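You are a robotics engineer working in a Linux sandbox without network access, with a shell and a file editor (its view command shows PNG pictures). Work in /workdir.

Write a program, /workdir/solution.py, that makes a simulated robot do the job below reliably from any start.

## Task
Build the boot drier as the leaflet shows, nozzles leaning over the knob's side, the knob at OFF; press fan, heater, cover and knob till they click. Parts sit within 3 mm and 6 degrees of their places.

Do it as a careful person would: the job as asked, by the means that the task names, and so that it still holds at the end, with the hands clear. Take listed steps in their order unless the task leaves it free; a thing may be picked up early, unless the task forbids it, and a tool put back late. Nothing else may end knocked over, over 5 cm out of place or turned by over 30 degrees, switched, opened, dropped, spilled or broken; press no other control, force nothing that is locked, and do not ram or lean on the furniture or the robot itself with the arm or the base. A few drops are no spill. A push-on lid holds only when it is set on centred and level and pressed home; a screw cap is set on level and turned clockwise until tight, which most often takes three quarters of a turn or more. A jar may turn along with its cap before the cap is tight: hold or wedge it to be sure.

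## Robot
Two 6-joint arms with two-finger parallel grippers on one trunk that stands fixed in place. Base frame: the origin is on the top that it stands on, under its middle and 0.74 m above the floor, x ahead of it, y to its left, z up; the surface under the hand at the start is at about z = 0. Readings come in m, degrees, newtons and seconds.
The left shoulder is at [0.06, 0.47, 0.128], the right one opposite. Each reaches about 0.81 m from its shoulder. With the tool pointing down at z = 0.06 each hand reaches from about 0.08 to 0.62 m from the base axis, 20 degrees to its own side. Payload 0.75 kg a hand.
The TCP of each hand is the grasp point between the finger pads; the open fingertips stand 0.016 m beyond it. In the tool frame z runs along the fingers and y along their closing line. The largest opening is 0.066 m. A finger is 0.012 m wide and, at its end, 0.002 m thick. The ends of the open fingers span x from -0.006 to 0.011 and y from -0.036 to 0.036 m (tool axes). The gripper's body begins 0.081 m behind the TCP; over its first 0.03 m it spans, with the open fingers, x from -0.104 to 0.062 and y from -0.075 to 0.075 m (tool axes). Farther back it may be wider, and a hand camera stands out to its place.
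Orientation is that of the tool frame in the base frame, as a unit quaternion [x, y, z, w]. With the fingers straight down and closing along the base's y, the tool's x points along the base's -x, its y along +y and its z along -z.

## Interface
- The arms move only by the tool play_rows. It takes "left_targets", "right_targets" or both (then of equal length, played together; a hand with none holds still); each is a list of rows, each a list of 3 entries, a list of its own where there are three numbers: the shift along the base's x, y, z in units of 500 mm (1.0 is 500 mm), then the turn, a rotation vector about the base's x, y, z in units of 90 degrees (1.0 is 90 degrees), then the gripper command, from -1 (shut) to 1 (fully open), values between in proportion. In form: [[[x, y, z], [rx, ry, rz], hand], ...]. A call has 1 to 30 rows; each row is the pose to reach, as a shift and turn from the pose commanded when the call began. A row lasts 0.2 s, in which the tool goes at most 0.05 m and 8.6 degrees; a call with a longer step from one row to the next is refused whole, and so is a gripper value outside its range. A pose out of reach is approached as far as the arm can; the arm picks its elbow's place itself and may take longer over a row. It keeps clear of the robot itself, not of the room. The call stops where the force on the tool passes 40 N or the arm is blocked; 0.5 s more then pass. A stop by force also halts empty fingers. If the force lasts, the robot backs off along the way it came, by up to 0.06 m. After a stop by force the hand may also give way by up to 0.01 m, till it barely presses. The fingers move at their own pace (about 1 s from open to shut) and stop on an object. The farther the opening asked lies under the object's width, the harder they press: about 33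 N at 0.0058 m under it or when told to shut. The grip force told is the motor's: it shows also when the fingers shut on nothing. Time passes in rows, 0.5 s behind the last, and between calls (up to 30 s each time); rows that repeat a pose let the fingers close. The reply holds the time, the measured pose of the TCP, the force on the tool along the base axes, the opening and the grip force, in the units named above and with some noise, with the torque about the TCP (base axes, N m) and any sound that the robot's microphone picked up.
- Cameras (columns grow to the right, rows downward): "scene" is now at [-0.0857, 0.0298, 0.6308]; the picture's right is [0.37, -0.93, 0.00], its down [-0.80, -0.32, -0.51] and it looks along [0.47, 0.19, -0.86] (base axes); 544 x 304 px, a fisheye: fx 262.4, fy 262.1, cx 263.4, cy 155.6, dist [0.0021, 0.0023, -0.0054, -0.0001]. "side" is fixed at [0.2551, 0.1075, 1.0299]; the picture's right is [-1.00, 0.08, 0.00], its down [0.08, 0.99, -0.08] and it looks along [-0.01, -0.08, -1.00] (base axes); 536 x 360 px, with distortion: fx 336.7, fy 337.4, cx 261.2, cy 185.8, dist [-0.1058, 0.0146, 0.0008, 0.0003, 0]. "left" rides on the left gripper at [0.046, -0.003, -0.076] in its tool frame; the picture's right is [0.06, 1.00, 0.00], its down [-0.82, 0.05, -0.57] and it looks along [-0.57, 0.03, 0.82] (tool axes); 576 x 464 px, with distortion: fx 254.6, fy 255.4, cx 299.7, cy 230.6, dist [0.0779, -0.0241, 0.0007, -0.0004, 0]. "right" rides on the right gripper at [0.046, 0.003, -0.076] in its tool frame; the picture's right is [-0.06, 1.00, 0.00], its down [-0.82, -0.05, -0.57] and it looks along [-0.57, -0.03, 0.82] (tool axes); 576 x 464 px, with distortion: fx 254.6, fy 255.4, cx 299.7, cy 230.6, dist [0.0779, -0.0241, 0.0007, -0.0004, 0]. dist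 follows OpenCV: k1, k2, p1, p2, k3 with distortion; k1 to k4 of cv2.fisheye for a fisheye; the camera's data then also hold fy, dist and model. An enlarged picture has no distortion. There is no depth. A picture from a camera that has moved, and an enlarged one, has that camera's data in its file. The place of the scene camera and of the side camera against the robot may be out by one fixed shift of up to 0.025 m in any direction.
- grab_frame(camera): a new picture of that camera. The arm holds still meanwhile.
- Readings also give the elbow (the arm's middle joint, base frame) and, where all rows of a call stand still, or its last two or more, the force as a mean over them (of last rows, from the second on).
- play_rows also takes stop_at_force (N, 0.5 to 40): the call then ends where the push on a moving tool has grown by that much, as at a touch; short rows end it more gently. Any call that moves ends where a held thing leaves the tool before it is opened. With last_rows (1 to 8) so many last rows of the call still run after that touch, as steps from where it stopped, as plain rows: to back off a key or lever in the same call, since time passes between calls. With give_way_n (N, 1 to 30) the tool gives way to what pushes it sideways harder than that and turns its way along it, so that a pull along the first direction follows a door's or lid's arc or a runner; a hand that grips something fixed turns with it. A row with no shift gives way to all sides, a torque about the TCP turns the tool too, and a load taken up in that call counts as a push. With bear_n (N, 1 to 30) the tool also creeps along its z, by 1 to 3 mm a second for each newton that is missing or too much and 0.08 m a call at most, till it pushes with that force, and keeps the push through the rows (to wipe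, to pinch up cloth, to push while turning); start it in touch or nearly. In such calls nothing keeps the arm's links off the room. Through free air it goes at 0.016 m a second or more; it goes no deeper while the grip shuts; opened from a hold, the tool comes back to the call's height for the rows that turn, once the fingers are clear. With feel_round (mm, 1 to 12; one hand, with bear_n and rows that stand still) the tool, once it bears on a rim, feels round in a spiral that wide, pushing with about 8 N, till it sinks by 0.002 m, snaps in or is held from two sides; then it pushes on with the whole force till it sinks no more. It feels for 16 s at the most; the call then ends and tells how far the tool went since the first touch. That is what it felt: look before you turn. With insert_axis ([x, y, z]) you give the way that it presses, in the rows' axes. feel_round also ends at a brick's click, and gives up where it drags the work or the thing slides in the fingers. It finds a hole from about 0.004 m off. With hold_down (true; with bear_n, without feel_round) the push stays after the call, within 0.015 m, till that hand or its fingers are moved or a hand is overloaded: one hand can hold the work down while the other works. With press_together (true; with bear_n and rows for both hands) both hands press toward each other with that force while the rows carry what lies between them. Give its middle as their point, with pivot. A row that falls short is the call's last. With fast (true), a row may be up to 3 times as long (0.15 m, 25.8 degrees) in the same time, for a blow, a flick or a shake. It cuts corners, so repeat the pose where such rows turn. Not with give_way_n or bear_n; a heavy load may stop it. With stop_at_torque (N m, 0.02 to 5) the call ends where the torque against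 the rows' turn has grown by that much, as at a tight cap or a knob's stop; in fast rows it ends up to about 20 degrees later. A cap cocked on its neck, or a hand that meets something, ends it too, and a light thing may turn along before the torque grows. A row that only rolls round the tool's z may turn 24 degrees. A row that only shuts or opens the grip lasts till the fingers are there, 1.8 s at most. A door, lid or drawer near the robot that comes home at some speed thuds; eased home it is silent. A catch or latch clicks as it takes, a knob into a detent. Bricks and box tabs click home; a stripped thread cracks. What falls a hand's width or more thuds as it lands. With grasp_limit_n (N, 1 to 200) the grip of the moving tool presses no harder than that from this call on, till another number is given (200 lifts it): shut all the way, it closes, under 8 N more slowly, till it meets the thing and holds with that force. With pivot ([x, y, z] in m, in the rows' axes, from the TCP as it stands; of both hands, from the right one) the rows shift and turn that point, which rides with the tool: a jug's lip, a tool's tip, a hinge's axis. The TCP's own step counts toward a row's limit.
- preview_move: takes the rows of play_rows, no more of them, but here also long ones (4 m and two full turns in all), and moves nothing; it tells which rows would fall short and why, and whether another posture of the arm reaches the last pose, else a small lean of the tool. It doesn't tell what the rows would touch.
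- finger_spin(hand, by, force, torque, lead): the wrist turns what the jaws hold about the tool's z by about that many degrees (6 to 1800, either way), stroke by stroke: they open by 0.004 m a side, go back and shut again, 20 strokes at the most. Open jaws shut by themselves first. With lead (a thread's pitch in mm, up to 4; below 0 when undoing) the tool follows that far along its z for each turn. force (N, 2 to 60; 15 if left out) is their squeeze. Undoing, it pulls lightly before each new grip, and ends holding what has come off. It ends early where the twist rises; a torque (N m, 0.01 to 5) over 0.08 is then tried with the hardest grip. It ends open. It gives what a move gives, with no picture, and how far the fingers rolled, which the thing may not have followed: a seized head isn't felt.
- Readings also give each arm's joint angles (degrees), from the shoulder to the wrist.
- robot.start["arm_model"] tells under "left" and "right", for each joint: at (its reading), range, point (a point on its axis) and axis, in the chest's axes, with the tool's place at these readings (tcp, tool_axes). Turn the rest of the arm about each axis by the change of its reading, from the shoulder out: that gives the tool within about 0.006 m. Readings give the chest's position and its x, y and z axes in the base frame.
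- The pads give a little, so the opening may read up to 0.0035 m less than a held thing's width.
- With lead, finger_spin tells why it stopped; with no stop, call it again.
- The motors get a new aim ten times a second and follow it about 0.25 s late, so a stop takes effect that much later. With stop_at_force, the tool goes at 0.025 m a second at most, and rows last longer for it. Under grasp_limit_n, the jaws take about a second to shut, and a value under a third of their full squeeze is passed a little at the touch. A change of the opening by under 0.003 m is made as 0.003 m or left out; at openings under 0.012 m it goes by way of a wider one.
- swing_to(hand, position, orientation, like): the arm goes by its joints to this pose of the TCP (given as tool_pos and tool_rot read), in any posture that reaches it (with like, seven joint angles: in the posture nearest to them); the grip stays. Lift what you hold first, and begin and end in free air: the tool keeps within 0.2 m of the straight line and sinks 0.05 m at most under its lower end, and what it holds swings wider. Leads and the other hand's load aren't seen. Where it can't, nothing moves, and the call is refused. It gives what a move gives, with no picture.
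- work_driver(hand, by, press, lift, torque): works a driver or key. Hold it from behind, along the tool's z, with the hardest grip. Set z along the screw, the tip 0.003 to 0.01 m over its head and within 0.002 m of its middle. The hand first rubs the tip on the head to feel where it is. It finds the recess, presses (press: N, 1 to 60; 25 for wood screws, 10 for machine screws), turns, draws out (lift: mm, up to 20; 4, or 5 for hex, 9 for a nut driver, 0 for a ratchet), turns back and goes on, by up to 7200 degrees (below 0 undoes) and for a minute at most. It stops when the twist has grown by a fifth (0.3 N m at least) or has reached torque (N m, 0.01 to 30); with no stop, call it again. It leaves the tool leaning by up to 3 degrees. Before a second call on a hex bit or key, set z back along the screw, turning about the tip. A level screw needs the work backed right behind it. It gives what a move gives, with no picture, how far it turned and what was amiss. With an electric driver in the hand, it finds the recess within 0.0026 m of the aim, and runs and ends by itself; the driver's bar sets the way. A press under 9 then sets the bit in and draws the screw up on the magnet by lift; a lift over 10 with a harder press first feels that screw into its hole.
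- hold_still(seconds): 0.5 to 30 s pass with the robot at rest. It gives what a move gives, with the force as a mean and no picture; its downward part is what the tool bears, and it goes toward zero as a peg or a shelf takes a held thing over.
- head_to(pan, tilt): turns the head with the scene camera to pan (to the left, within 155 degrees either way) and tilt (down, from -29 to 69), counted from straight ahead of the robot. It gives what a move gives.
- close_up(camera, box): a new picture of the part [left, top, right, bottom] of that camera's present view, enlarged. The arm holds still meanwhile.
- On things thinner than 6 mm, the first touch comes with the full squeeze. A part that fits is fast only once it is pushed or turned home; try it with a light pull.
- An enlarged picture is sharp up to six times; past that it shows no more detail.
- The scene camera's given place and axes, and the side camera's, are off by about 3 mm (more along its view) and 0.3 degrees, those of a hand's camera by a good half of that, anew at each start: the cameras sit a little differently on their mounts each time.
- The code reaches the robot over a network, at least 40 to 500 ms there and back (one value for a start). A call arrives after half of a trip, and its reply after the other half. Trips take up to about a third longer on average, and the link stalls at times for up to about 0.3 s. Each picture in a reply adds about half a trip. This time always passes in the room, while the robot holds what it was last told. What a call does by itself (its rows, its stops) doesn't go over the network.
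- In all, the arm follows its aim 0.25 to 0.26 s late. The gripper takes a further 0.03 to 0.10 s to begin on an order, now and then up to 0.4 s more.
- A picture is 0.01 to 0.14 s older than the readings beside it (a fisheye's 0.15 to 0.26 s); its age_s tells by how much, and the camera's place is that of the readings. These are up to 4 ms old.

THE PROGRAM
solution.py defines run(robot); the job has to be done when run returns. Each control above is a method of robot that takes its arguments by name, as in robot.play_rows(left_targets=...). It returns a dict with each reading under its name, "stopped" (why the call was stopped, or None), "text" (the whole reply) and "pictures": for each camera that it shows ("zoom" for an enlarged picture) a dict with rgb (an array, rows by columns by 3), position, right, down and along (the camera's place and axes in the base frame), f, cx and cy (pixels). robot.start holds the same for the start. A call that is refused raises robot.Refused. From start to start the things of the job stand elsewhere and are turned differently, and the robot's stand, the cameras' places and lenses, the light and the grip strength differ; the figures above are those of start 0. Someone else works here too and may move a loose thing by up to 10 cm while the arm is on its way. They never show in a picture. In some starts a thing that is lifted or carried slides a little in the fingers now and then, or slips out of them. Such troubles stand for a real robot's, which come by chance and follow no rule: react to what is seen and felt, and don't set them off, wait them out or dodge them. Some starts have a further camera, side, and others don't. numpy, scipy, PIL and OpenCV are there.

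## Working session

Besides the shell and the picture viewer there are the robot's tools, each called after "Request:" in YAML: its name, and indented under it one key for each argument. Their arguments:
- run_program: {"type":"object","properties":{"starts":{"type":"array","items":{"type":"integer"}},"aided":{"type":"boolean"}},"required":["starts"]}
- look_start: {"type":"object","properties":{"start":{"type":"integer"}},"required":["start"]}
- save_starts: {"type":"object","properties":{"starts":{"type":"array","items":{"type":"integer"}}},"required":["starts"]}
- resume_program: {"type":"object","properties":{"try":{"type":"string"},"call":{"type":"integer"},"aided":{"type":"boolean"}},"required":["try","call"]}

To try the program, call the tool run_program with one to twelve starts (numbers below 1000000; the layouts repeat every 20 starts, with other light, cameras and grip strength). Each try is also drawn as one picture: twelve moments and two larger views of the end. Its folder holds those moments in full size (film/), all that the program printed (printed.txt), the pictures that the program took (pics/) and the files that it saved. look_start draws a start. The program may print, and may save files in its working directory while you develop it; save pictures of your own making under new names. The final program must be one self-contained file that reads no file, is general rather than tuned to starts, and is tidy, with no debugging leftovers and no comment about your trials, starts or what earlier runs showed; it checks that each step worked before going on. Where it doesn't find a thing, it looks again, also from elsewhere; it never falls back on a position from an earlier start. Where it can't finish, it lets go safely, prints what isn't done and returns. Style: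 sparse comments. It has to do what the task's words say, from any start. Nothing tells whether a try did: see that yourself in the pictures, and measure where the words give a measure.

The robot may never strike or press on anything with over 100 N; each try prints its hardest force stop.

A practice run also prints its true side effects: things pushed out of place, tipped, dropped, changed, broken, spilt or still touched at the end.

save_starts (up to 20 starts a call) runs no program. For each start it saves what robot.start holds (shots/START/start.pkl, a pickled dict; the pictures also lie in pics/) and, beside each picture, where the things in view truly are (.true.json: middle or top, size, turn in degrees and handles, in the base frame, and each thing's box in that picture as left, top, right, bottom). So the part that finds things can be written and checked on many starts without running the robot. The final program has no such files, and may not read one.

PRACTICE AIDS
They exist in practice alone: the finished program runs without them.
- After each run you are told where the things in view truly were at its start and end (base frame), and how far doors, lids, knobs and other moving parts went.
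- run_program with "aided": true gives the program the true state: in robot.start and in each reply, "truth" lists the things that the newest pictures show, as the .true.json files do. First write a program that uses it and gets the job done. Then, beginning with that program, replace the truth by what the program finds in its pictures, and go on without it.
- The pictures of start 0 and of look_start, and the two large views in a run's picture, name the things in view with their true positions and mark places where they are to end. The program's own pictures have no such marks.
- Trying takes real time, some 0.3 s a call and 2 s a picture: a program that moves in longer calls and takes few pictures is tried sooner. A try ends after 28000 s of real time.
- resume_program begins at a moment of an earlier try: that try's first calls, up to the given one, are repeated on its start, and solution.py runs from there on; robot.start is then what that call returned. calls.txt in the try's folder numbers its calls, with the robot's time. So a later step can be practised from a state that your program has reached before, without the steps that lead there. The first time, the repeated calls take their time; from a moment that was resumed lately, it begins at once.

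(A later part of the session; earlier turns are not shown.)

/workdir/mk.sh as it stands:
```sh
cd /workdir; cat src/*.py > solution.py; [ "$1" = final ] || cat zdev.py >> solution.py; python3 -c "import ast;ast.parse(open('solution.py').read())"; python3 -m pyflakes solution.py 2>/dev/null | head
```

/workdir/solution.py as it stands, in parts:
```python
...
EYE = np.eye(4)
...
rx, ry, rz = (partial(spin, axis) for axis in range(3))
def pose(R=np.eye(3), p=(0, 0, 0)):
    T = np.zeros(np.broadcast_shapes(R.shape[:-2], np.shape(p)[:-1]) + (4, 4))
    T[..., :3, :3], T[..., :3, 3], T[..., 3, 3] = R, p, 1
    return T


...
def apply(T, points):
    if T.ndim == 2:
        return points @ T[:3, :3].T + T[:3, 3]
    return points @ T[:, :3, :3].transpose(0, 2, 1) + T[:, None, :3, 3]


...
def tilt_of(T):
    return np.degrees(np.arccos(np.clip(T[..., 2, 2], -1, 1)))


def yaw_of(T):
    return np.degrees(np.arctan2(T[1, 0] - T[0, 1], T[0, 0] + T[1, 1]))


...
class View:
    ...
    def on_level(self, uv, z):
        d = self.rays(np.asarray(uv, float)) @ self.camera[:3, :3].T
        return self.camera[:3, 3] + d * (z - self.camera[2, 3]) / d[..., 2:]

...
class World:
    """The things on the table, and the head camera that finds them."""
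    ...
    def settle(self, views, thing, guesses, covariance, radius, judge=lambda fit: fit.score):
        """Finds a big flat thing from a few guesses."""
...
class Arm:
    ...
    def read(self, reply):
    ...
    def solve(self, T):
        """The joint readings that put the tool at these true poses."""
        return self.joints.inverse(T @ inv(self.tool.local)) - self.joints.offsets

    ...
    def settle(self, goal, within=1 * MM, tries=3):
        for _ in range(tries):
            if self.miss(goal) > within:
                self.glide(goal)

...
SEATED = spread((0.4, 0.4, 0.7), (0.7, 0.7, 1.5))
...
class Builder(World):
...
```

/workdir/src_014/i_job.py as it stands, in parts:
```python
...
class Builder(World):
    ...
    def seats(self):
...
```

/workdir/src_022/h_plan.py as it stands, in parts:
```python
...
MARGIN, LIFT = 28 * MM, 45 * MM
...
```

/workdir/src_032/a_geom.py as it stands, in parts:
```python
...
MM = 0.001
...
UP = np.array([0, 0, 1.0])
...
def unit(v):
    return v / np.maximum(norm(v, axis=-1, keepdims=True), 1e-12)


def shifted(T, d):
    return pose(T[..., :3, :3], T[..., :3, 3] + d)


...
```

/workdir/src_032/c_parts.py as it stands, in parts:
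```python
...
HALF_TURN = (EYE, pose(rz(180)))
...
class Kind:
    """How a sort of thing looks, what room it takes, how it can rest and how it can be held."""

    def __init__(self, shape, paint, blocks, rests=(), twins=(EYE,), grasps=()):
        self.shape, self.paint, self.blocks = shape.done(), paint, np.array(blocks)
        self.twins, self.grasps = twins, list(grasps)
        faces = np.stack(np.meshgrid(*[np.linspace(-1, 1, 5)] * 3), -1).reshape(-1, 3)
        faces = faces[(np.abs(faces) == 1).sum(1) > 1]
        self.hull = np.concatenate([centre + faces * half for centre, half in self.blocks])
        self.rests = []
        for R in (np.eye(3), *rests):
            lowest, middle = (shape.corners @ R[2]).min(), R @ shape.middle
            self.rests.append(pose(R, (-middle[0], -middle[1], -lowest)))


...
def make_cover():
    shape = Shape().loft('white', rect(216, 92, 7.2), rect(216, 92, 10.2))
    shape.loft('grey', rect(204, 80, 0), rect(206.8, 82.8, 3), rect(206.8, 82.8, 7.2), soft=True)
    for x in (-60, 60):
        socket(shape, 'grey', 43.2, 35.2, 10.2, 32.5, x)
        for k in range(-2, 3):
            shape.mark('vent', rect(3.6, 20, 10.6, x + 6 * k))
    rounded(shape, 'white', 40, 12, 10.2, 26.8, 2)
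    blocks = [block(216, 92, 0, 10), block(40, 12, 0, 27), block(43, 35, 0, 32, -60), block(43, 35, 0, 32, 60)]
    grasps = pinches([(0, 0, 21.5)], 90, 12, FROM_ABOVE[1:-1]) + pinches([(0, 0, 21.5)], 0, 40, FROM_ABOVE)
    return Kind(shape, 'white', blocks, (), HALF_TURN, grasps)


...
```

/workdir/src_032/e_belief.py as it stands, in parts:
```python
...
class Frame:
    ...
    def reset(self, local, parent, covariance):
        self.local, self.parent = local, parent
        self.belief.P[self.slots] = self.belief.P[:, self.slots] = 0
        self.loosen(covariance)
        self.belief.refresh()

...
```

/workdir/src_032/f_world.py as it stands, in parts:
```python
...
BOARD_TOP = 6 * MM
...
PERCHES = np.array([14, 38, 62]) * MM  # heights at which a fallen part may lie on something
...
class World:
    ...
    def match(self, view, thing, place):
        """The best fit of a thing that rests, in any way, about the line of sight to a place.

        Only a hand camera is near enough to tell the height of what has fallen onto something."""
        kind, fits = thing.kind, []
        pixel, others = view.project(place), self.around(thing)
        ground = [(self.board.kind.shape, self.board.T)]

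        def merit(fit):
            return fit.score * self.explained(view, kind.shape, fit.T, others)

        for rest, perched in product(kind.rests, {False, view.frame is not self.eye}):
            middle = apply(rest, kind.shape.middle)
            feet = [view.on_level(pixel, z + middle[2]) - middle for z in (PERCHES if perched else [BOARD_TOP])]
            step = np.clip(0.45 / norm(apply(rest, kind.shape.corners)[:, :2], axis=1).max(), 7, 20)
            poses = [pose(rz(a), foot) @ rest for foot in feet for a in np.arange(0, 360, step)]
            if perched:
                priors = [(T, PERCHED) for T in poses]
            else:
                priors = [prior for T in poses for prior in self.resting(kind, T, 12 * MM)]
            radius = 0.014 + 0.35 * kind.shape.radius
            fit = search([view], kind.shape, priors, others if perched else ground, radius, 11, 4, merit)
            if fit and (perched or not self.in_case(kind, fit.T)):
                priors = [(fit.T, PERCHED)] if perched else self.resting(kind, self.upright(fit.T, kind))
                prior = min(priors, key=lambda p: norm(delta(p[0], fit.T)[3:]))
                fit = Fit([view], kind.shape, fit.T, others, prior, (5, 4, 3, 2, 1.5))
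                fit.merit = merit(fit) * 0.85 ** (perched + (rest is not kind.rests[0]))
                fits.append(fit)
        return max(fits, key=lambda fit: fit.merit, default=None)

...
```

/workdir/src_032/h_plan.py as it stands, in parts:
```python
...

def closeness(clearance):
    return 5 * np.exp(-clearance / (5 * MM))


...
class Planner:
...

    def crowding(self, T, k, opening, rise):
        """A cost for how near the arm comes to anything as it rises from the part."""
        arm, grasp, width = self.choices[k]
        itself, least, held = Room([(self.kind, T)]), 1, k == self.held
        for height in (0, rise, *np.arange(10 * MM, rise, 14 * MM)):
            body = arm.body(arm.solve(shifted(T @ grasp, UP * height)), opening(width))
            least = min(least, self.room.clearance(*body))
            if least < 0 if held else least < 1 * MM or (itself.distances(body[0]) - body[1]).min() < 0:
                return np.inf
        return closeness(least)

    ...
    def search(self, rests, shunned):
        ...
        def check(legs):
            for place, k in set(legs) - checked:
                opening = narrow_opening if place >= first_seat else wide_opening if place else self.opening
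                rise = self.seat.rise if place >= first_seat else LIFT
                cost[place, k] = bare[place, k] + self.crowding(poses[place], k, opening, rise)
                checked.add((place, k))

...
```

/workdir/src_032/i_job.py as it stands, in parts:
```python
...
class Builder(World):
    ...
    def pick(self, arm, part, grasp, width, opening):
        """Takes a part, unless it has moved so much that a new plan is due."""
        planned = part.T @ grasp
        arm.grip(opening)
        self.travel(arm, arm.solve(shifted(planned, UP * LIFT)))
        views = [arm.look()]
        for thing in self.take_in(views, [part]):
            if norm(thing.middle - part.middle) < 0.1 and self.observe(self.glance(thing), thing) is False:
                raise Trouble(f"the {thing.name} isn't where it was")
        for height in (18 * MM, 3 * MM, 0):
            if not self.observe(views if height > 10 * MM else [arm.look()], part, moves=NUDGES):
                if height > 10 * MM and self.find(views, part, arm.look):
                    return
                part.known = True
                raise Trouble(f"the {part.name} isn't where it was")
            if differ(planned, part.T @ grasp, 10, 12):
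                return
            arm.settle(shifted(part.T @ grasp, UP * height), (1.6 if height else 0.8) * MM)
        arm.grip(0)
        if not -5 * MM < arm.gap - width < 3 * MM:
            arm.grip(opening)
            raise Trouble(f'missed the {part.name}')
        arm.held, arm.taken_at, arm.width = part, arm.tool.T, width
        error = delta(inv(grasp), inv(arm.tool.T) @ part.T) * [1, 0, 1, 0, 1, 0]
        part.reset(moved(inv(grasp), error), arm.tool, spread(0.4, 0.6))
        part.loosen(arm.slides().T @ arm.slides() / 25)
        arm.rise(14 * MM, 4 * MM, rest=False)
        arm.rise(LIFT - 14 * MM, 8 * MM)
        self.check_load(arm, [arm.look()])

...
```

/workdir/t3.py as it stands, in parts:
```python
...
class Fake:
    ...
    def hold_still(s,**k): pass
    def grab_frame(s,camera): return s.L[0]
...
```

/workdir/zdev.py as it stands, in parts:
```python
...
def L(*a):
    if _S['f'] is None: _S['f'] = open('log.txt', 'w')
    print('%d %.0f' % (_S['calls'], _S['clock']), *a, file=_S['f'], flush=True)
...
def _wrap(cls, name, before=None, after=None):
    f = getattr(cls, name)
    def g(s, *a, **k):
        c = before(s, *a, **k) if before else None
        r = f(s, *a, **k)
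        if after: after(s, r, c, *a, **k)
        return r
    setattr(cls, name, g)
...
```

View /workdir/runs/032_start6006/film.png

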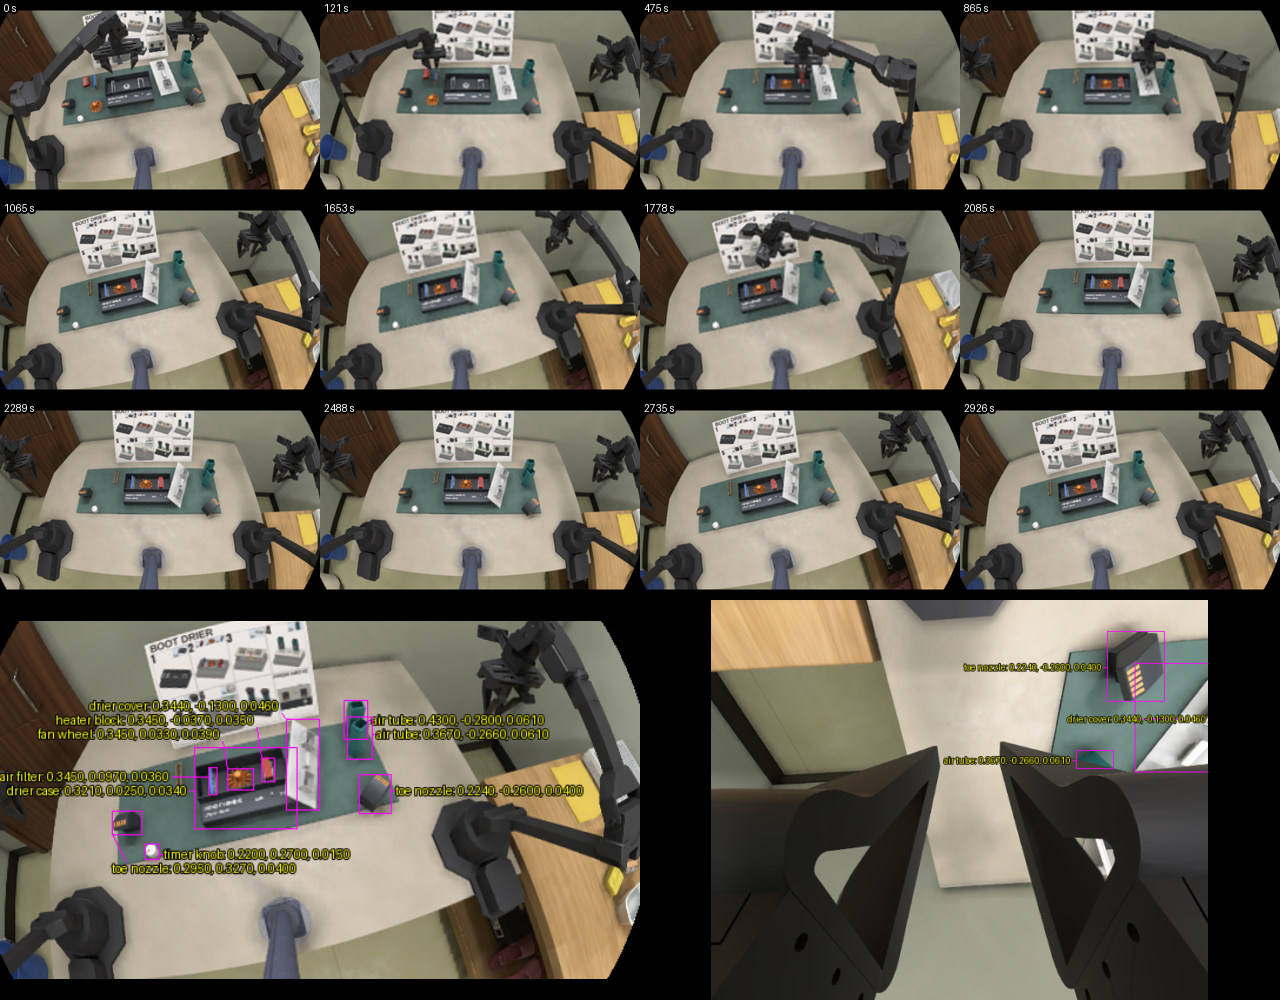

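```bash
cd /workdir && sed -n 445,453p runs/032_start6006/calls.txt; cat src/d_vision.py | sed -n '/^class Fit/,$p'; sed -n '/^class Thing/,$p' src/e_belief.py
cat > zres.py <<'E'
# ---- resumed with filter, fan and heater already in
_init = Builder.__init__
def _i(s, robot):
    st = dict(robot.hold_still(seconds=0.5)); st['pictures'] = {c: robot.grab_frame(camera=c)['pictures'][c] for c in ('left', 'right')}
    robot.start = st; _init(s, robot)
    for seat in s.seats[:3]:
        seat.part = seat.parts[0]; seat.part.reset(seat.local, s.case, SEATED); seat.snapped = bool(seat.crown); seat.part.known = False
Builder.__init__ = _i
_fnd = World.find
def _f(s, views, thing, zoom):
    r = _fnd(s, views, thing, zoom); L('FIND', thing.name, 'v%d' % views[0].n, r, thing.middle * 1e3, 'tilt %.0f yaw %.0f' % (tilt_of(thing.T), yaw_of(thing.T)))
    if thing is s.case and r:
        for seat in s.seats[:3]: seat.part.known = True
    if thing is s.cover:
        for t in _S['truth'] or []:
            if 'cover' in t['name']: L('   TRUE', {k: v for k, v in t.items() if k in ('centre', 'yaw', 'tilt')})
    return r
World.find = _f
_persist = Builder.persist
Builder.persist = lambda s, done, step, tries=12: _persist(s, done, step, min(tries, 2))
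_wrap(Builder, 'verify', after=lambda s, r, c, arm, seat: s.seats.__delitem__(slice(4, None)))
E
bash mk.sh; cat zres.py >> solution.py
```

```text
445 867.3 s close_up
446 867.8 s close_up
447 872.3 s play_rows
448 876.6 s play_rows
449 877.7 s swing_to
450 884.8 s play_rows
451 885.2 s close_up
452 887.6 s head_to
453 889.1 s hold_still
class Fit:
    """A shape's pose refined from a guess, held by a prior (pose and covariance)."""

    def __init__(self, views, shape, T, others, prior, windows, count=400):
        mean, known = prior[0], inv(prior[1])
        self.T, self.covariance, self.prior, self.score, self.support = T, prior[1], prior, 0, 0
        for k, window in enumerate(windows):
            if k % 2 == 0:
                outlines = [Outline(view, shape, T, others, count) for view in views]
                outlines = [o for o in outlines if len(o.points) > 5]
                if not outlines:
                    return
            offset, rate = map(np.concatenate, zip(*(o.match(T, window) for o in outlines)))
            J = np.concatenate([o.jacobian(T) for o in outlines])
            trust = np.concatenate([o.trust for o in outlines])
            weight = np.concatenate([o.weights() / o.weights().mean() for o in outlines])
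            share = weight * min(1, 60 / len(J)) / max(0.5, window / 3) ** 2
            pull, d = delta(T, mean), np.zeros(6)
            for width in (1.5, 1, 0.7, 0.5, 0.4):
                w = share * rate * (0.25 + trust) / (1 + ((offset - J @ d) / (width * window)) ** 2) ** 2
                H = J.T @ (J * w[:, None])
                d = np.linalg.solve(H + known, J.T @ (w * offset) + known @ pull)
            T = moved(T, d)
        good = rate * np.exp(-0.5 * ((offset - J @ d) / max(1.0, 0.5 * window)) ** 2)
        rim = np.concatenate([o.rim for o in outlines])
        trust = trust * weight * np.where(rim, 1, min(1, (trust[rim].sum() + 5) / (trust[~rim].sum() + 5)))
        self.T, self.covariance = T, inv(H + known)
        self.score = (good * trust).sum() / (trust.sum() + 1)
        self.support = self.score * sum(o.evidence() for o in outlines)


def search(views, shape, priors, others, radius, steps=14, keep=3, judge=lambda fit: fit.score):
    """Slides each prior's pose over the first view by up to radius (m) and refines the best places."""
    view, found = views[0], []
    for prior in priors:
        T = prior[0]
        pixels = radius * view.f / max(view.local(apply(T, shape.middle))[2], 0.08)
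        stride = max(2.0, pixels / steps)
        outline = Outline(view, shape, T, others, 110 if len(priors) == 1 else 60, min(stride, 3))
        if len(outline.points) < 10:
            continue
        depth = np.median(view.local(apply(T, outline.points))[:, 2])
        shifts, score = outline.scan(T, pixels, stride)
        for _ in range(keep if len(priors) == 1 else 1):
            k = score.argmax()
            found.append((score[k], shifted(T, view.camera[:3, :2] @ shifts[k] * depth / view.f), prior, stride))
            score[norm(shifts - shifts[k], axis=1) < 2.5 * stride] = 0
    found.sort(key=lambda f: -f[0])
    fits = [Fit(views, shape, T, others, prior, (2 * stride, 1.4 * stride, stride, 3, 2), 150)
            for _, T, prior, stride in found[:keep]]
    return max(fits, key=judge, default=None)
class Thing(Frame):
    def __init__(self, belief, name, kind, local=None, parent=None, covariance=0):
        super().__init__(belief, EYE if local is None else local, parent, covariance)
        self.name, self.kind, self.known = name, kind, local is not None

    @property
    def middle(self):
        return apply(self.T, self.kind.shape.middle)
```

Request:
resume_program:
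  try: "032_start6006"
  call: 450
  aided: true

```text
start 6006: the program ran to its end; ended at 1426 s after 282 calls; force stops 0; side effects: none; picture: runs/033_start6006/film.png
truly, at the start (base frame, m): drier case middle [0.32, 0.025, 0.034], turned -90.0 degrees; air filter middle [0.41, 0.19, 0.024], turned -90.0 degrees; air tube middle [0.43, -0.28, 0.061], turned -90.0 degrees; toe nozzle middle [0.295, 0.327, 0.04], turned -89.0 degrees; air tube middle [0.367, -0.266, 0.061], turned 123.0 degrees; toe nozzle middle [0.224, -0.26, 0.04], turned 32.0 degrees; fan wheel middle [0.273, 0.191, 0.021], turned -24.0 degrees; heater block middle [0.426, 0.248, 0.015], turned -176.0 degrees; drier cover middle [0.38, -0.155, 0.022], turned 5.0 degrees; timer knob middle [0.22, 0.27, 0.015], turned -65.0 degrees; drier kit board middle [0.34, 0.025, 0.008], turned -90.0 degrees; drier leaflet middle [0.615, -0.001, 0.133], turned -89.0 degrees
truly, at the end (base frame, m): drier case middle [0.321, 0.025, 0.034], turned -90.0 degrees; air filter middle [0.345, 0.097, 0.036], turned -90.0 degrees; air tube middle [0.43, -0.28, 0.061], turned -90.0 degrees; toe nozzle middle [0.295, 0.327, 0.04], turned -89.0 degrees; air tube middle [0.367, -0.266, 0.061], turned 123.0 degrees; toe nozzle middle [0.224, -0.26, 0.04], turned 32.0 degrees; fan wheel middle [0.345, 0.033, 0.039], turned -151.0 degrees; heater block middle [0.345, -0.037, 0.035], turned 90.0 degrees; drier cover middle [0.344, -0.13, 0.046], turned -17.0 degrees; timer knob middle [0.22, 0.27, 0.015], turned -65.0 degrees
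Trouble: the cover isn't where it was
Trouble: the knob isn't where it was
Not done: cover, tube, tube, nozzle, nozzle, knob
 calls 282 pics 148 sim 1426 real 1295
```

```bash
cd /workdir; grep -E "FIND|TRUE|TROUBLE|PICK|HUNT|SURVEY|CAL|obs.*cover" runs/033_start6006/log.txt | cut -c1-160 | head -70
```

```text
16 898 FIND case v1 True [305.1  33.3  33.5] tilt 0 yaw -90
20 898 FIND cover v1 False [ 0.   0.  16.2] tilt 0 yaw 0
20 898    TRUE {'centre': [0.344, -0.13, 0.046], 'yaw': -17.0, 'tilt': 45}
21 898 FIND tube v1 True [ 415.2 -272.2   61. ] tilt 0 yaw 90
22 898 FIND tube v1 True [ 352.2 -257.6   61.1] tilt 0 yaw 123
23 898 FIND nozzle v1 True [ 208.7 -251.    40.2] tilt 0 yaw 32
24 898 FIND nozzle v1 True [282.7 335.9  40. ] tilt 0 yaw -89
26 898 FIND knob v1 True [ 309.2 -105.1   20.9] tilt 90 yaw -107
40 930 FIND cover v17 False [ 0.   0.  16.2] tilt 0 yaw 0
40 930    TRUE {'centre': [0.344, -0.13, 0.046], 'yaw': -17.0, 'tilt': 45}
55 944 FIND cover v28 False [ 0.   0.  16.2] tilt 0 yaw 0
55 944    TRUE {'centre': [0.344, -0.13, 0.046], 'yaw': -17.0, 'tilt': 45}
58 944 SURVEY ['cover']
70 986 CAL left [-0.5 -0.6  0.2  0.4  0.8 -1.8]
83 1019 CAL right [ 0.4 -0.4  0.1  1.4 -1.3  0.7]
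83 1019 HUNT cover
94 1045 FIND cover v51 False [ 0.   0.  16.2] tilt 0 yaw 0
94 1045    TRUE {'centre': [0.344, -0.13, 0.046], 'yaw': -17.0, 'tilt': 45}
97 1053 FIND cover v55 False [ 0.   0.  16.2] tilt 0 yaw 0
97 1053    TRUE {'centre': [0.344, -0.13, 0.046], 'yaw': -17.0, 'tilt': 45}
106 1070 FIND cover v56 False [ 0.   0.  16.2] tilt 0 yaw 0
106 1070    TRUE {'centre': [0.344, -0.13, 0.046], 'yaw': -17.0, 'tilt': 45}
113 1084 FIND cover v60 False [ 0.   0.  16.2] tilt 0 yaw 0
113 1084    TRUE {'centre': [0.344, -0.13, 0.046], 'yaw': -17.0, 'tilt': 45}
120 1100 FIND cover v63 False [ 0.   0.  16.2] tilt 0 yaw 0
120 1100    TRUE {'centre': [0.344, -0.13, 0.046], 'yaw': -17.0, 'tilt': 45}
131 1128 FIND cover v66 False [ 0.   0.  16.2] tilt 0 yaw 0
131 1128    TRUE {'centre': [0.344, -0.13, 0.046], 'yaw': -17.0, 'tilt': 45}
138 1143 FIND cover v70 False [ 0.   0.  16.2] tilt 0 yaw 0
138 1143    TRUE {'centre': [0.344, -0.13, 0.046], 'yaw': -17.0, 'tilt': 45}
143 1154 FIND cover v73 False [ 0.   0.  16.2] tilt 0 yaw 0
143 1154    TRUE {'centre': [0.344, -0.13, 0.046], 'yaw': -17.0, 'tilt': 45}
154 1178    obs v78 cover True 0.32 223 [ 0.8  1.  -2.4 -0.2 -0.7 -0.3] 
154 1178 FIND cover v75 True [ 343.7 -128.7   56.6] tilt 11 yaw 161
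154 1178    TRUE {'centre': [0.344, -0.13, 0.046], 'yaw': -17.0, 'tilt': 45}
154 1178 HUNTED [ 343.7 -128.7   56.6] tilt 11
154 1178 PICK right cover 12 lean 11 [ 343.7 -128.7   56.6] tilt 11
158 1190    obs v80 cover False 0.20 117 [ 1.6  1.3 -0.6 -0.   0.3  0.3] 
160 1193 FIND cover v80 False [ 343.7 -128.7   56.6] tilt 11 yaw 161
160 1193    TRUE {'centre': [0.344, -0.13, 0.046], 'yaw': -17.0, 'tilt': 45}
160 1193 TROUBLE ("the cover isn't where it was",)
170 1210    obs v85 cover False 0.06 49 [-0.7 -1.7  0.4 -0.   0.1 -0.1] 
178 1210 FIND cover v82 False [ 343.7 -128.7   56.6] tilt 11 yaw 161
178 1210    TRUE {'centre': [0.344, -0.13, 0.046], 'yaw': -17.0, 'tilt': 45}
192 1226 FIND cover v94 False [ 343.7 -128.7   56.6] tilt 11 yaw 161
192 1226    TRUE {'centre': [0.344, -0.13, 0.046], 'yaw': -17.0, 'tilt': 45}
196 1226 FIND knob v94 True [ 368.3 -137.2   21.1] tilt 90 yaw -107
210 1247 FIND cover v109 False [ 343.7 -128.7   56.6] tilt 11 yaw 161
210 1247    TRUE {'centre': [0.344, -0.13, 0.046], 'yaw': -17.0, 'tilt': 45}
213 1247 SURVEY ['cover']
213 1247 HUNT cover
223 1281 FIND cover v123 False [ 343.6 -128.7   56.6] tilt 11 yaw 161
223 1281    TRUE {'centre': [0.344, -0.13, 0.046], 'yaw': -17.0, 'tilt': 45}
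226 1289 FIND cover v127 False [ 343.5 -128.5   56.6] tilt 11 yaw 161
226 1289    TRUE {'centre': [0.344, -0.13, 0.046], 'yaw': -17.0, 'tilt': 45}
235 1306 FIND cover v128 False [ 343.6 -128.5   56.6] tilt 11 yaw 161
235 1306    TRUE {'centre': [0.344, -0.13, 0.046], 'yaw': -17.0, 'tilt': 45}
242 1320 FIND cover v132 False [ 343.6 -128.5   56.6] tilt 11 yaw 161
242 1320    TRUE {'centre': [0.344, -0.13, 0.046], 'yaw': -17.0, 'tilt': 45}
249 1337 FIND cover v135 False [ 343.5 -128.5   56.6] tilt 11 yaw 161
249 1337    TRUE {'centre': [0.344, -0.13, 0.046], 'yaw': -17.0, 'tilt': 45}
260 1367 FIND cover v138 False [ 343.7 -128.5   56.6] tilt 11 yaw 161
260 1367    TRUE {'centre': [0.344, -0.13, 0.046], 'yaw': -17.0, 'tilt': 45}
267 1382 FIND cover v142 False [ 343.9 -128.5   56.6] tilt 11 yaw 161
267 1382    TRUE {'centre': [0.344, -0.13, 0.046], 'yaw': -17.0, 'tilt': 45}
272 1392    obs v146 cover True 0.31 223 [-0.9 -0.   3.6  9.8 -2.5  1.6] 
272 1392 FIND cover v145 True [ 348.8 -117.    31. ] tilt 31 yaw -17
272 1392    TRUE {'centre': [0.344, -0.13, 0.046], 'yaw': -17.0, 'tilt': 45}
272 1392 HUNTED [ 348.8 -117.    31. ] tilt 31
272 1392 PICK right cover 12 lean 30 [ 348.8 -117.    31. ] tilt 31
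```

```bash
cd /workdir && python3 - <<'E'
def sub(p,a,b):
    s=open(p).read(); assert s.count(a)==1,(p,a); open(p,'w').write(s.replace(a,b))
sub('src/c_parts.py','''    """How a sort of thing looks, what room it takes, how it can rest and how it can be held."""

    def __init__(self, shape, paint, blocks, rests=(), twins=(EYE,), grasps=()):''','''    """How a sort of thing looks, what room it takes, how it can rest or lean and how it can be held."""

    def __init__(self, shape, paint, blocks, rests=(), twins=(EYE,), grasps=(), leans=()):''')
sub('src/c_parts.py','''        self.rests = []
        for R in (np.eye(3), *rests):
            lowest, middle = (shape.corners @ R[2]).min(), R @ shape.middle
            self.rests.append(pose(R, (-middle[0], -middle[1], -lowest)))
''','''        self.rests, self.leans = [self.grounded(R) for R in (np.eye(3), *rests)], [self.grounded(R) for R in leans]

    def grounded(self, R):
        lowest, middle = (self.shape.corners @ R[2]).min(), R @ self.shape.middle
        return pose(R, (-middle[0], -middle[1], -lowest))
''')
sub('src/c_parts.py',"blocks, (), HALF_TURN, grasps)","blocks, (), HALF_TURN, grasps, (ry(16), rx(22), rx(37), rx(52)))")
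sub('src/f_world.py','''        for rest, perched in product(kind.rests, {False, view.frame is not self.eye}):
            middle = apply(rest, kind.shape.middle)
            feet = [view.on_level(pixel, z + middle[2]) - middle for z in (PERCHES if perched else [BOARD_TOP])]
''','''        stances = [(rest, [BOARD_TOP], False) for rest in kind.rests]
        stances += [(lean, [BOARD_TOP], True) for lean in kind.leans]
        stances += [(rest, PERCHES, True) for rest in kind.rests if view.frame is not self.eye]
        for rest, heights, perched in stances:
            middle = apply(rest, kind.shape.middle)
            feet = [view.on_level(pixel, z + middle[2]) - middle for z in heights]
''')
sub('src/f_world.py','The best fit of a thing that rests, in any way, about','The best fit of a thing that rests or leans, in any way, about')
E
grep -n "product" src/*.py; bash mk.sh; cat zres.py >> solution.py; cat f3.py | head -40; cat f3.sh
```

```text
src/a_geom.py:8:from itertools import product
exec(open('dev.py').read())
import re
run,name=sys.argv[1:3]
log=open('runs/%s/log.txt'%run).read(); i=log.index('HUNT '+name); j=min(x for x in (log.find('HUNTED',i),log.find("can't find",i)) if x>0)
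ns=[int(x) for x in re.findall(r'obs v(\d+) board\+',log[i:j])]
ims=[]
for n in ns:
    w,v=restore(run,n); w.orient([v]); part=getattr(w,name); t=time.time()
    ok=w.find([v],part,lambda *a:v)
    msg=''
    if ok:
        seat=next(s for s in w.seats if part in s.parts)
        msg=[Planner(w,part,seat,None,tight).plan([]) is not None for tight in (0,1)]
    print(n,ok,part.middle*1e3,'tilt %.0f yaw %.0f'%(tilt_of(part.T),yaw_of(part.T)),'%.0fs'%(time.time()-t),msg,flush=True)
    ims.append(cv2.resize(draw(v,part.kind.shape,part.T,w.around(part)),(576,464)))
ims+=[ims[0]*0]*(6-len(ims)); cv2.imwrite('v/%s.png'%name,np.vstack([np.hstack(ims[:3]),np.hstack(ims[3:6])]))
export OMP_NUM_THREADS=1 OPENBLAS_NUM_THREADS=1; rm -f v/a.png v/b.png; (python3 t3.py a 20 21 22 27 29 & python3 t3.py b 30 31 32 33 34; wait); python3 -c "
import cv2,numpy as np
cv2.imwrite('v/a.png',np.vstack([i for i in (cv2.imread('v/a.png'),cv2.imread('v/b.png')) if i is not None]))" 2>/dev/null
```

Request:
resume_program:
  try: "032_start6006"
  call: 450
  aided: true

```text
start 6006: the program ran to its end; ended at 1071 s after 92 calls; force stops 1, the hardest at 42 N; side effects: none; picture: runs/034_start6006/film.png
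truly, at the start (base frame, m): drier case middle [0.32, 0.025, 0.034], turned -90.0 degrees; air filter middle [0.41, 0.19, 0.024], turned -90.0 degrees; air tube middle [0.43, -0.28, 0.061], turned -90.0 degrees; toe nozzle middle [0.295, 0.327, 0.04], turned -89.0 degrees; air tube middle [0.367, -0.266, 0.061], turned 123.0 degrees; toe nozzle middle [0.224, -0.26, 0.04], turned 32.0 degrees; fan wheel middle [0.273, 0.191, 0.021], turned -24.0 degrees; heater block middle [0.426, 0.248, 0.015], turned -176.0 degrees; drier cover middle [0.38, -0.155, 0.022], turned 5.0 degrees; timer knob middle [0.22, 0.27, 0.015], turned -65.0 degrees; drier kit board middle [0.34, 0.025, 0.008], turned -90.0 degrees; drier leaflet middle [0.615, -0.001, 0.133], turned -89.0 degrees
truly, at the end (base frame, m): drier case middle [0.321, 0.026, 0.034], turned -90.0 degrees; air filter middle [0.346, 0.098, 0.036], turned -90.0 degrees; air tube middle [0.431, -0.28, 0.061], turned -90.0 degrees; toe nozzle middle [0.295, 0.327, 0.04], turned -89.0 degrees; air tube middle [0.367, -0.266, 0.061], turned 123.0 degrees; toe nozzle middle [0.224, -0.259, 0.04], turned 32.0 degrees; fan wheel middle [0.346, 0.034, 0.039], turned -151.0 degrees; heater block middle [0.346, -0.036, 0.035], turned 91.0 degrees; drier cover middle [0.358, -0.112, 0.047], turned -5.0 degrees; timer knob middle [0.22, 0.27, 0.015], turned -65.0 degrees
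Trouble: stopped in row 6 (right hand): the force on the tool passed its limit at 42 N (the readings are from after the stop); the commanded pose is now the measured one
Trouble: the right arm doesn't get there
Not done: cover, tube, tube, nozzle, nozzle, knob
 calls 92 pics 39 sim 1070 real 177
```

```bash
cd /workdir && awk '/FIND cover/{p=1} p' runs/034_start6006/log.txt | grep -vE "obs.*(tube|nozzle|knob|filter|fan|heater|fingers)" | cut -c1-190 | head -60; ls runs/034_start6006/*.jpg | xargs -n1 basename | tr '\n' ' '
```

```text
17 898 FIND cover v1 True [ 330.7 -121.7   44.6] tilt 45 yaw -17
17 898    TRUE {'centre': [0.344, -0.13, 0.046], 'yaw': -17.0, 'tilt': 45}
18 898 FIND tube v1 True [ 415.5 -272.2   61. ] tilt 0 yaw -90
19 898 FIND tube v1 True [ 352.  -257.7   61.1] tilt 0 yaw -57
20 898 FIND nozzle v1 True [ 208.7 -250.9   40.2] tilt 0 yaw 32
21 898 FIND nozzle v1 True [282.7 335.9  40. ] tilt 0 yaw -89
22 898 FIND knob v1 True [207.5 279.8  14.5] tilt 3 yaw -64
25 898 SURVEY []
26 925   grip 66 -> 66.0 [ 0.  -0.8 -0.1]
27 931   swing l 1 [-58.4  -5.7 100.9  -0.2  84.6 -33.3] err [ 0.3  0.1 -0.2 -0.2 -0.1  0.4]
29 932    obs v16 board+ True 0.54 654 [  5.7 -15.9  -1.6  -0.6   0.3  -1.5] 
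29 932    obs v16 case True 0.37 95 [ 0.2  0.2  0.3 -0.1  0.   0. ] 
30 937   swing l 1 [-61.6   7.1  86.8  -2.3  73.8  10.1] err [-0.   0.1 -0.3 -0.   0.1 -0.1]
32 939    obs v17 board+ True 0.51 963 [ 2.7  0.7  0.8  0.1 -0.1  0.1] 
32 939    obs v17 case True 0.36 186 [0.2 0.2 0.5 0.  0.  0.1] 
32 939    obs v17 cover True 0.56 92 [-0.8  0.1  1.6 -0.2  0.2 -0. ] 
33 946   swing l 1 [-34.    4.1  90.7  -8.9  93.7 -42.6] err [-0.1 -0.3  0.3 -0.1  0.2 -0. ]
35 948    obs v18 board+ True 0.55 660 [-2.1 -2.6  1.7 -0.3  0.  -0.2] 
35 948    obs v18 case True 0.36 62 [-0.1 -0.   0.4 -0.1  0.1  0. ] 
37 950    obs v19 board+ True 0.55 669 [ 0.3  0.1 -0.   0.  -0.1 -0. ] 
37 950 CAL left [-0.4 -0.5  0.1  0.4  0.8 -1.8]
38 956   swing l 1 [  0.2 -36.2 111.8  -0.2 104.6  -0. ] err [ 0.2  0.3 -0.2 -0.2  0.1 -0. ]
39 958   grip 66 -> 65.7 [-0.2  0.3 -0.1]
40 964   swing r 1 [ 58.8  -5.7 100.7   0.   85.   33.9] err [ 0.   0.1 -0.4  0.   0.3  0.2]
42 966    obs v20 board+ True 0.53 671 [ 10.5 -11.6  -9.   -2.2  -0.4   0.8] 
42 966    obs v20 case True 0.36 44 [-0.4  0.2 -0.4 -0.   0.1  0. ] 
42 966    obs v20 cover True 0.58 260 [ 0.4 -0.1  0.  -0.   0.   0.1] 
43 970   swing r 1 [ 60.8   6.5  88.    0.2  75.  -10.5] err [ 0.2 -0.2  0.5 -0.  -0.5 -0.3]
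45 972    obs v21 board+ True 0.55 886 [-3.3  1.4  0.9  0.2  0.3  0.3] 
45 972    obs v21 case True 0.44 177 [-0.2 -0.2  0.4  0.1 -0.  -0.1] 
45 972    obs v21 cover True 0.66 237 [ 0.2  0.3 -0.  -0.  -0.   0.1] 
46 979   swing r 1 [33.9  4.2 90.7  7.  95.4 43.2] err [ 0.2  0.1  0.  -0.   0.2  0.1]
48 980    obs v22 board+ True 0.59 663 [ 1.1  1.7 -1.2 -0.5 -0.  -0.1] 
48 980    obs v22 cover True 0.74 241 [ 0.1  0.5  0.4 -0.1  0.1  0.1] 
48 980    obs v22 case True 0.42 35 [-0.5 -0.   0.4  0.1  0.1 -0. ] 
50 983    obs v23 board+ True 0.59 664 [ 0.3  0.2  0.1 -0.  -0.1 -0. ] 
50 983 CAL right [ 0.3 -0.5  0.2  1.5 -1.3  0.7]
50 983 PICK right cover 12 lean 52 [ 344.4 -128.1   46.3] tilt 45
51 986   grip 28 -> 27.6 [ 0.6  0.5 -0.3]
53 996   swing r 2 [ 59.5   2.2 131.  -96.4  21.4  -5.4] err [ 0.1  0.1 -0.4  1.3 -0.2 -1.3]
55 998    obs v24 board+ True 0.58 535 [-0.5  3.1  3.   0.5  0.1  0.3] 
55 998    obs v24 case True 0.34 29 [-0.1 -0.1  0.3 -0.   0.   0. ] 
55 998    obs v24 cover True 0.72 421 [ 0.4  0.1 -0.2  0.1  0.1  0. ] 
56 1001   glide r [  0.1   0.2 -27.6   0.    0.4  -0.1] err [ 1.4  1.   4.8  0.7 -0.6  0.1] F [-0.3 -0.1  3. ] 
57 1003   glide r [-1.4 -1.  -4.8 -0.7  0.6 -0.1] err [ 1.4  0.6  3.8  0.  -0.6  0.1] F [-3.  -4.2  7.9] 
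58 1006   glide r [-1.4 -0.6 -3.8 -0.   0.6 -0.1] err [ 1.8  1.3  3.6  0.2 -0.5  0.4] F [-2.2 -1.6  6.3] 
60 1007    obs v25 cover True 0.69 545 [ 2.5  3.6  0.3 -0.   0.1  2. ] JUMP from 0.46
61 1010 TEXT play_rows [] stopped in row 6 (right hand): the force on the tool passed its limit at 42 N (the readings are from after the stop); the commanded pose is now the measured one Non
61 1010 TROUBLE ('stopped in row 6 (right hand): the force on the tool passed its limit at 42 N (the readings are from after the stop); the commanded pose is now the measured one',)
62 1014   glide r [ 0.  0. 45.  0.  0.  0.] err [ 0.6  1.7  4.8  0.7 -0.1  0.1] F [-1.2 -1.6 -0.2] 
65 1025   swing r 1 [ -0.  -36.2 111.8   0.  104.5   0.1] err [-0.   0.3 -0.2  0.   0.   0.1]
71 1028    obs v28 case+ True 0.39 767 [ 0.4  0.4 -0.4 -0.  -0.   0.1] 
72 1028    obs v29 cover True 0.51 241 [ 2.9  4.1 -0.3  0.6 -0.1  2.8] 
80 1028 SURVEY []
80 1028 PICK right cover 12 lean 46 [ 350.3 -120.9   46.2] tilt 45
81 1040   grip 28 -> 27.6 [0.8 0.6 1.2]
82 1047   swing r 2 [ 42.7   3.5 125.7  62.7  18.2   2.3] err [0.1 0.5 0.2 0.3 0.3 0. ]
84 1048    obs v38 board+ True 0.54 398 [-4.5  3.8  0.8  0.3  0.4  0.9] 
84 1048    obs v38 case True 0.50 42 [-0.2  0.3  0.5  0.1 -0.  -0. ] 
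84 1048    obs v38 cover True 0.57 189 [ 0.4  0.9 -0.4  0.4 -0.1  0.1] 
v001.jpg v004.jpg v007.jpg v008.jpg v009.jpg v010.jpg v011.jpg v012.jpg v013.jpg v014.jpg v015.jpg v016.jpg v017.jpg v018.jpg v020.jpg v021.jpg v022.jpg v024.jpg v025.jpg v029.jpg v030.jpg v031.jpg v032.jpg v033.jpg v034.jpg v035.jpg v036.jpg v037.jpg v038.jpg v039.jpg 
```

View /workdir/runs/034_start6006/film.png

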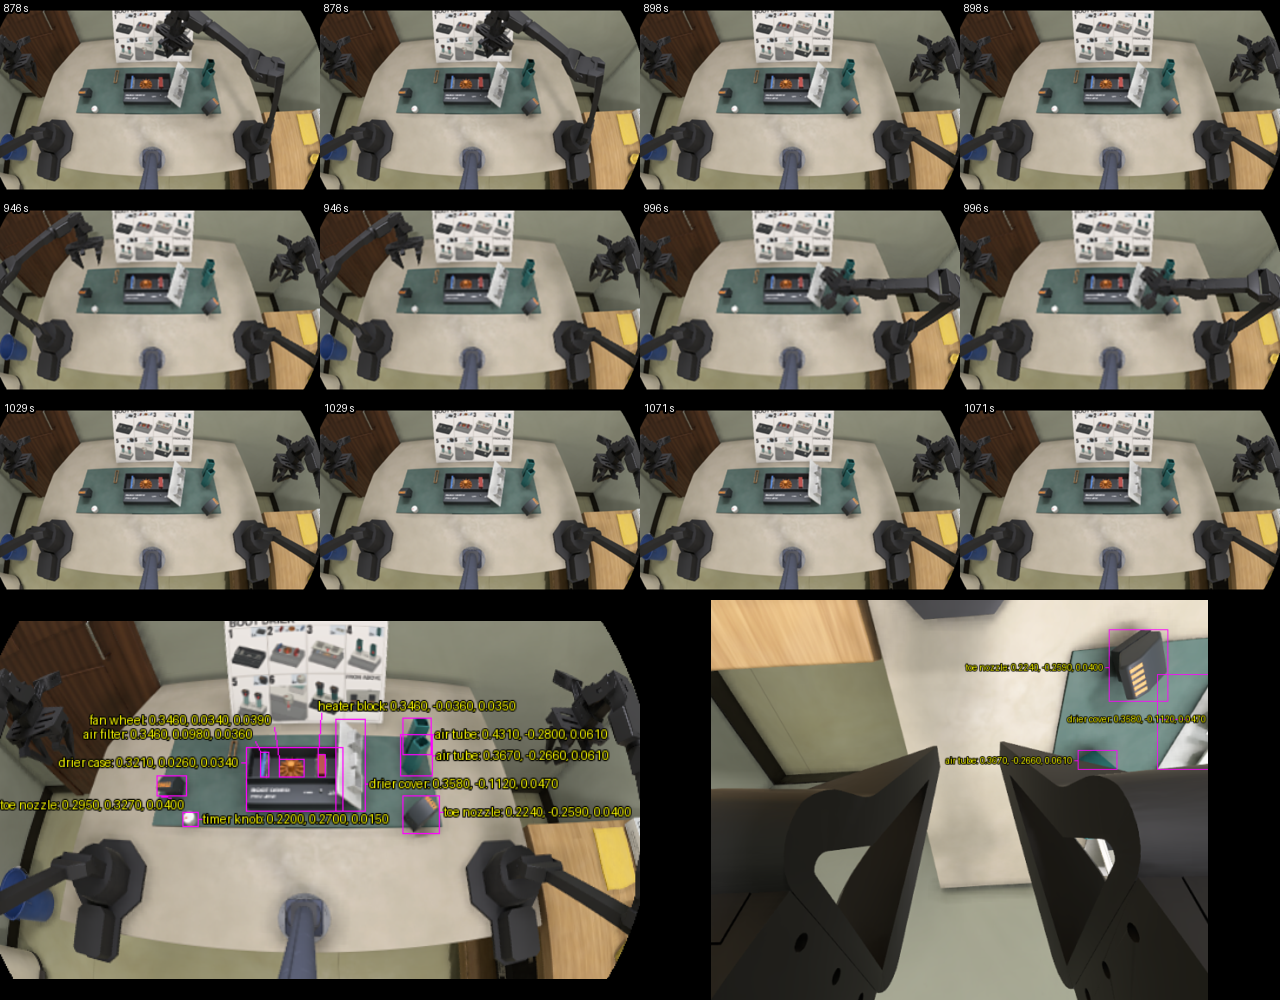

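```bash
cd /workdir && python3 - <<'E'
def sub(p,a,b):
    s=open(p).read(); assert s.count(a)==1,(p,a); open(p,'w').write(s.replace(a,b))
sub('src/a_geom.py','from itertools import product\n','')
sub('src/h_plan.py','''def closeness(clearance):''','''def way_up(tool):
    """The steepest way between a grasp and free air that doesn't take a finger across the part."""
    return unit(UP - tool[2, 1] * tool[:3, 1])


def closeness(clearance):''')
sub('src/h_plan.py','''    def crowding(self, T, k, opening, rise):''','''    def crowding(self, T, k, opening, rise, first):''')
sub('src/h_plan.py','''        for height in (0, rise, *np.arange(10 * MM, rise, 14 * MM)):
            body = arm.body(arm.solve(shifted(T @ grasp, UP * height)), opening(width))
''','''        way = way_up(T @ grasp) if first else UP
        for height in (0, rise, *np.arange(10 * MM, rise, 14 * MM)):
            body = arm.body(arm.solve(shifted(T @ grasp, way * height)), opening(width))
''')
sub('src/h_plan.py','self.crowding(poses[place], k, opening, rise)','self.crowding(poses[place], k, opening, rise, place == 0)')
sub('src/i_job.py','arm.solve(shifted(planned, UP * LIFT))','arm.solve(shifted(planned, way_up(planned) * LIFT))')
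sub('src/i_job.py','arm.settle(shifted(part.T @ grasp, UP * height), (1.6','arm.settle(shifted(part.T @ grasp, way_up(planned) * height), (1.6')
E
bash mk.sh; cat zres.py >> solution.py
```

```text
(no output)
```

Request:
resume_program:
  try: "032_start6006"
  call: 450
  aided: true

```text
start 6006: the program ran to its end; ended at 1119 s after 128 calls; force stops 0; side effects: none; picture: runs/035_start6006/film.png
truly, at the start (base frame, m): drier case middle [0.32, 0.025, 0.034], turned -90.0 degrees; air filter middle [0.41, 0.19, 0.024], turned -90.0 degrees; air tube middle [0.43, -0.28, 0.061], turned -90.0 degrees; toe nozzle middle [0.295, 0.327, 0.04], turned -89.0 degrees; air tube middle [0.367, -0.266, 0.061], turned 123.0 degrees; toe nozzle middle [0.224, -0.26, 0.04], turned 32.0 degrees; fan wheel middle [0.273, 0.191, 0.021], turned -24.0 degrees; heater block middle [0.426, 0.248, 0.015], turned -176.0 degrees; drier cover middle [0.38, -0.155, 0.022], turned 5.0 degrees; timer knob middle [0.22, 0.27, 0.015], turned -65.0 degrees; drier kit board middle [0.34, 0.025, 0.008], turned -90.0 degrees; drier leaflet middle [0.615, -0.001, 0.133], turned -89.0 degrees
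truly, at the end (base frame, m): drier case middle [0.321, 0.025, 0.034], turned -90.0 degrees; air filter middle [0.345, 0.097, 0.036], turned -90.0 degrees; air tube middle [0.43, -0.28, 0.061], turned -90.0 degrees; toe nozzle middle [0.295, 0.327, 0.04], turned -89.0 degrees; air tube middle [0.367, -0.266, 0.061], turned 123.0 degrees; toe nozzle middle [0.224, -0.26, 0.04], turned 32.0 degrees; fan wheel middle [0.345, 0.033, 0.039], turned -151.0 degrees; heater block middle [0.345, -0.037, 0.035], turned 90.0 degrees; drier cover middle [0.345, 0.025, 0.071], turned 90.0 degrees; timer knob middle [0.22, 0.27, 0.015], turned -65.0 degrees
The boot drier is built.
cov calls 128 pics 52 sim 1110 real 219
```

```bash
cd /workdir && bash mk.sh; cat zflip.py >> solution.py; python3 -c "import ast;ast.parse(open('solution.py').read())"
```

```text
(no output)
```

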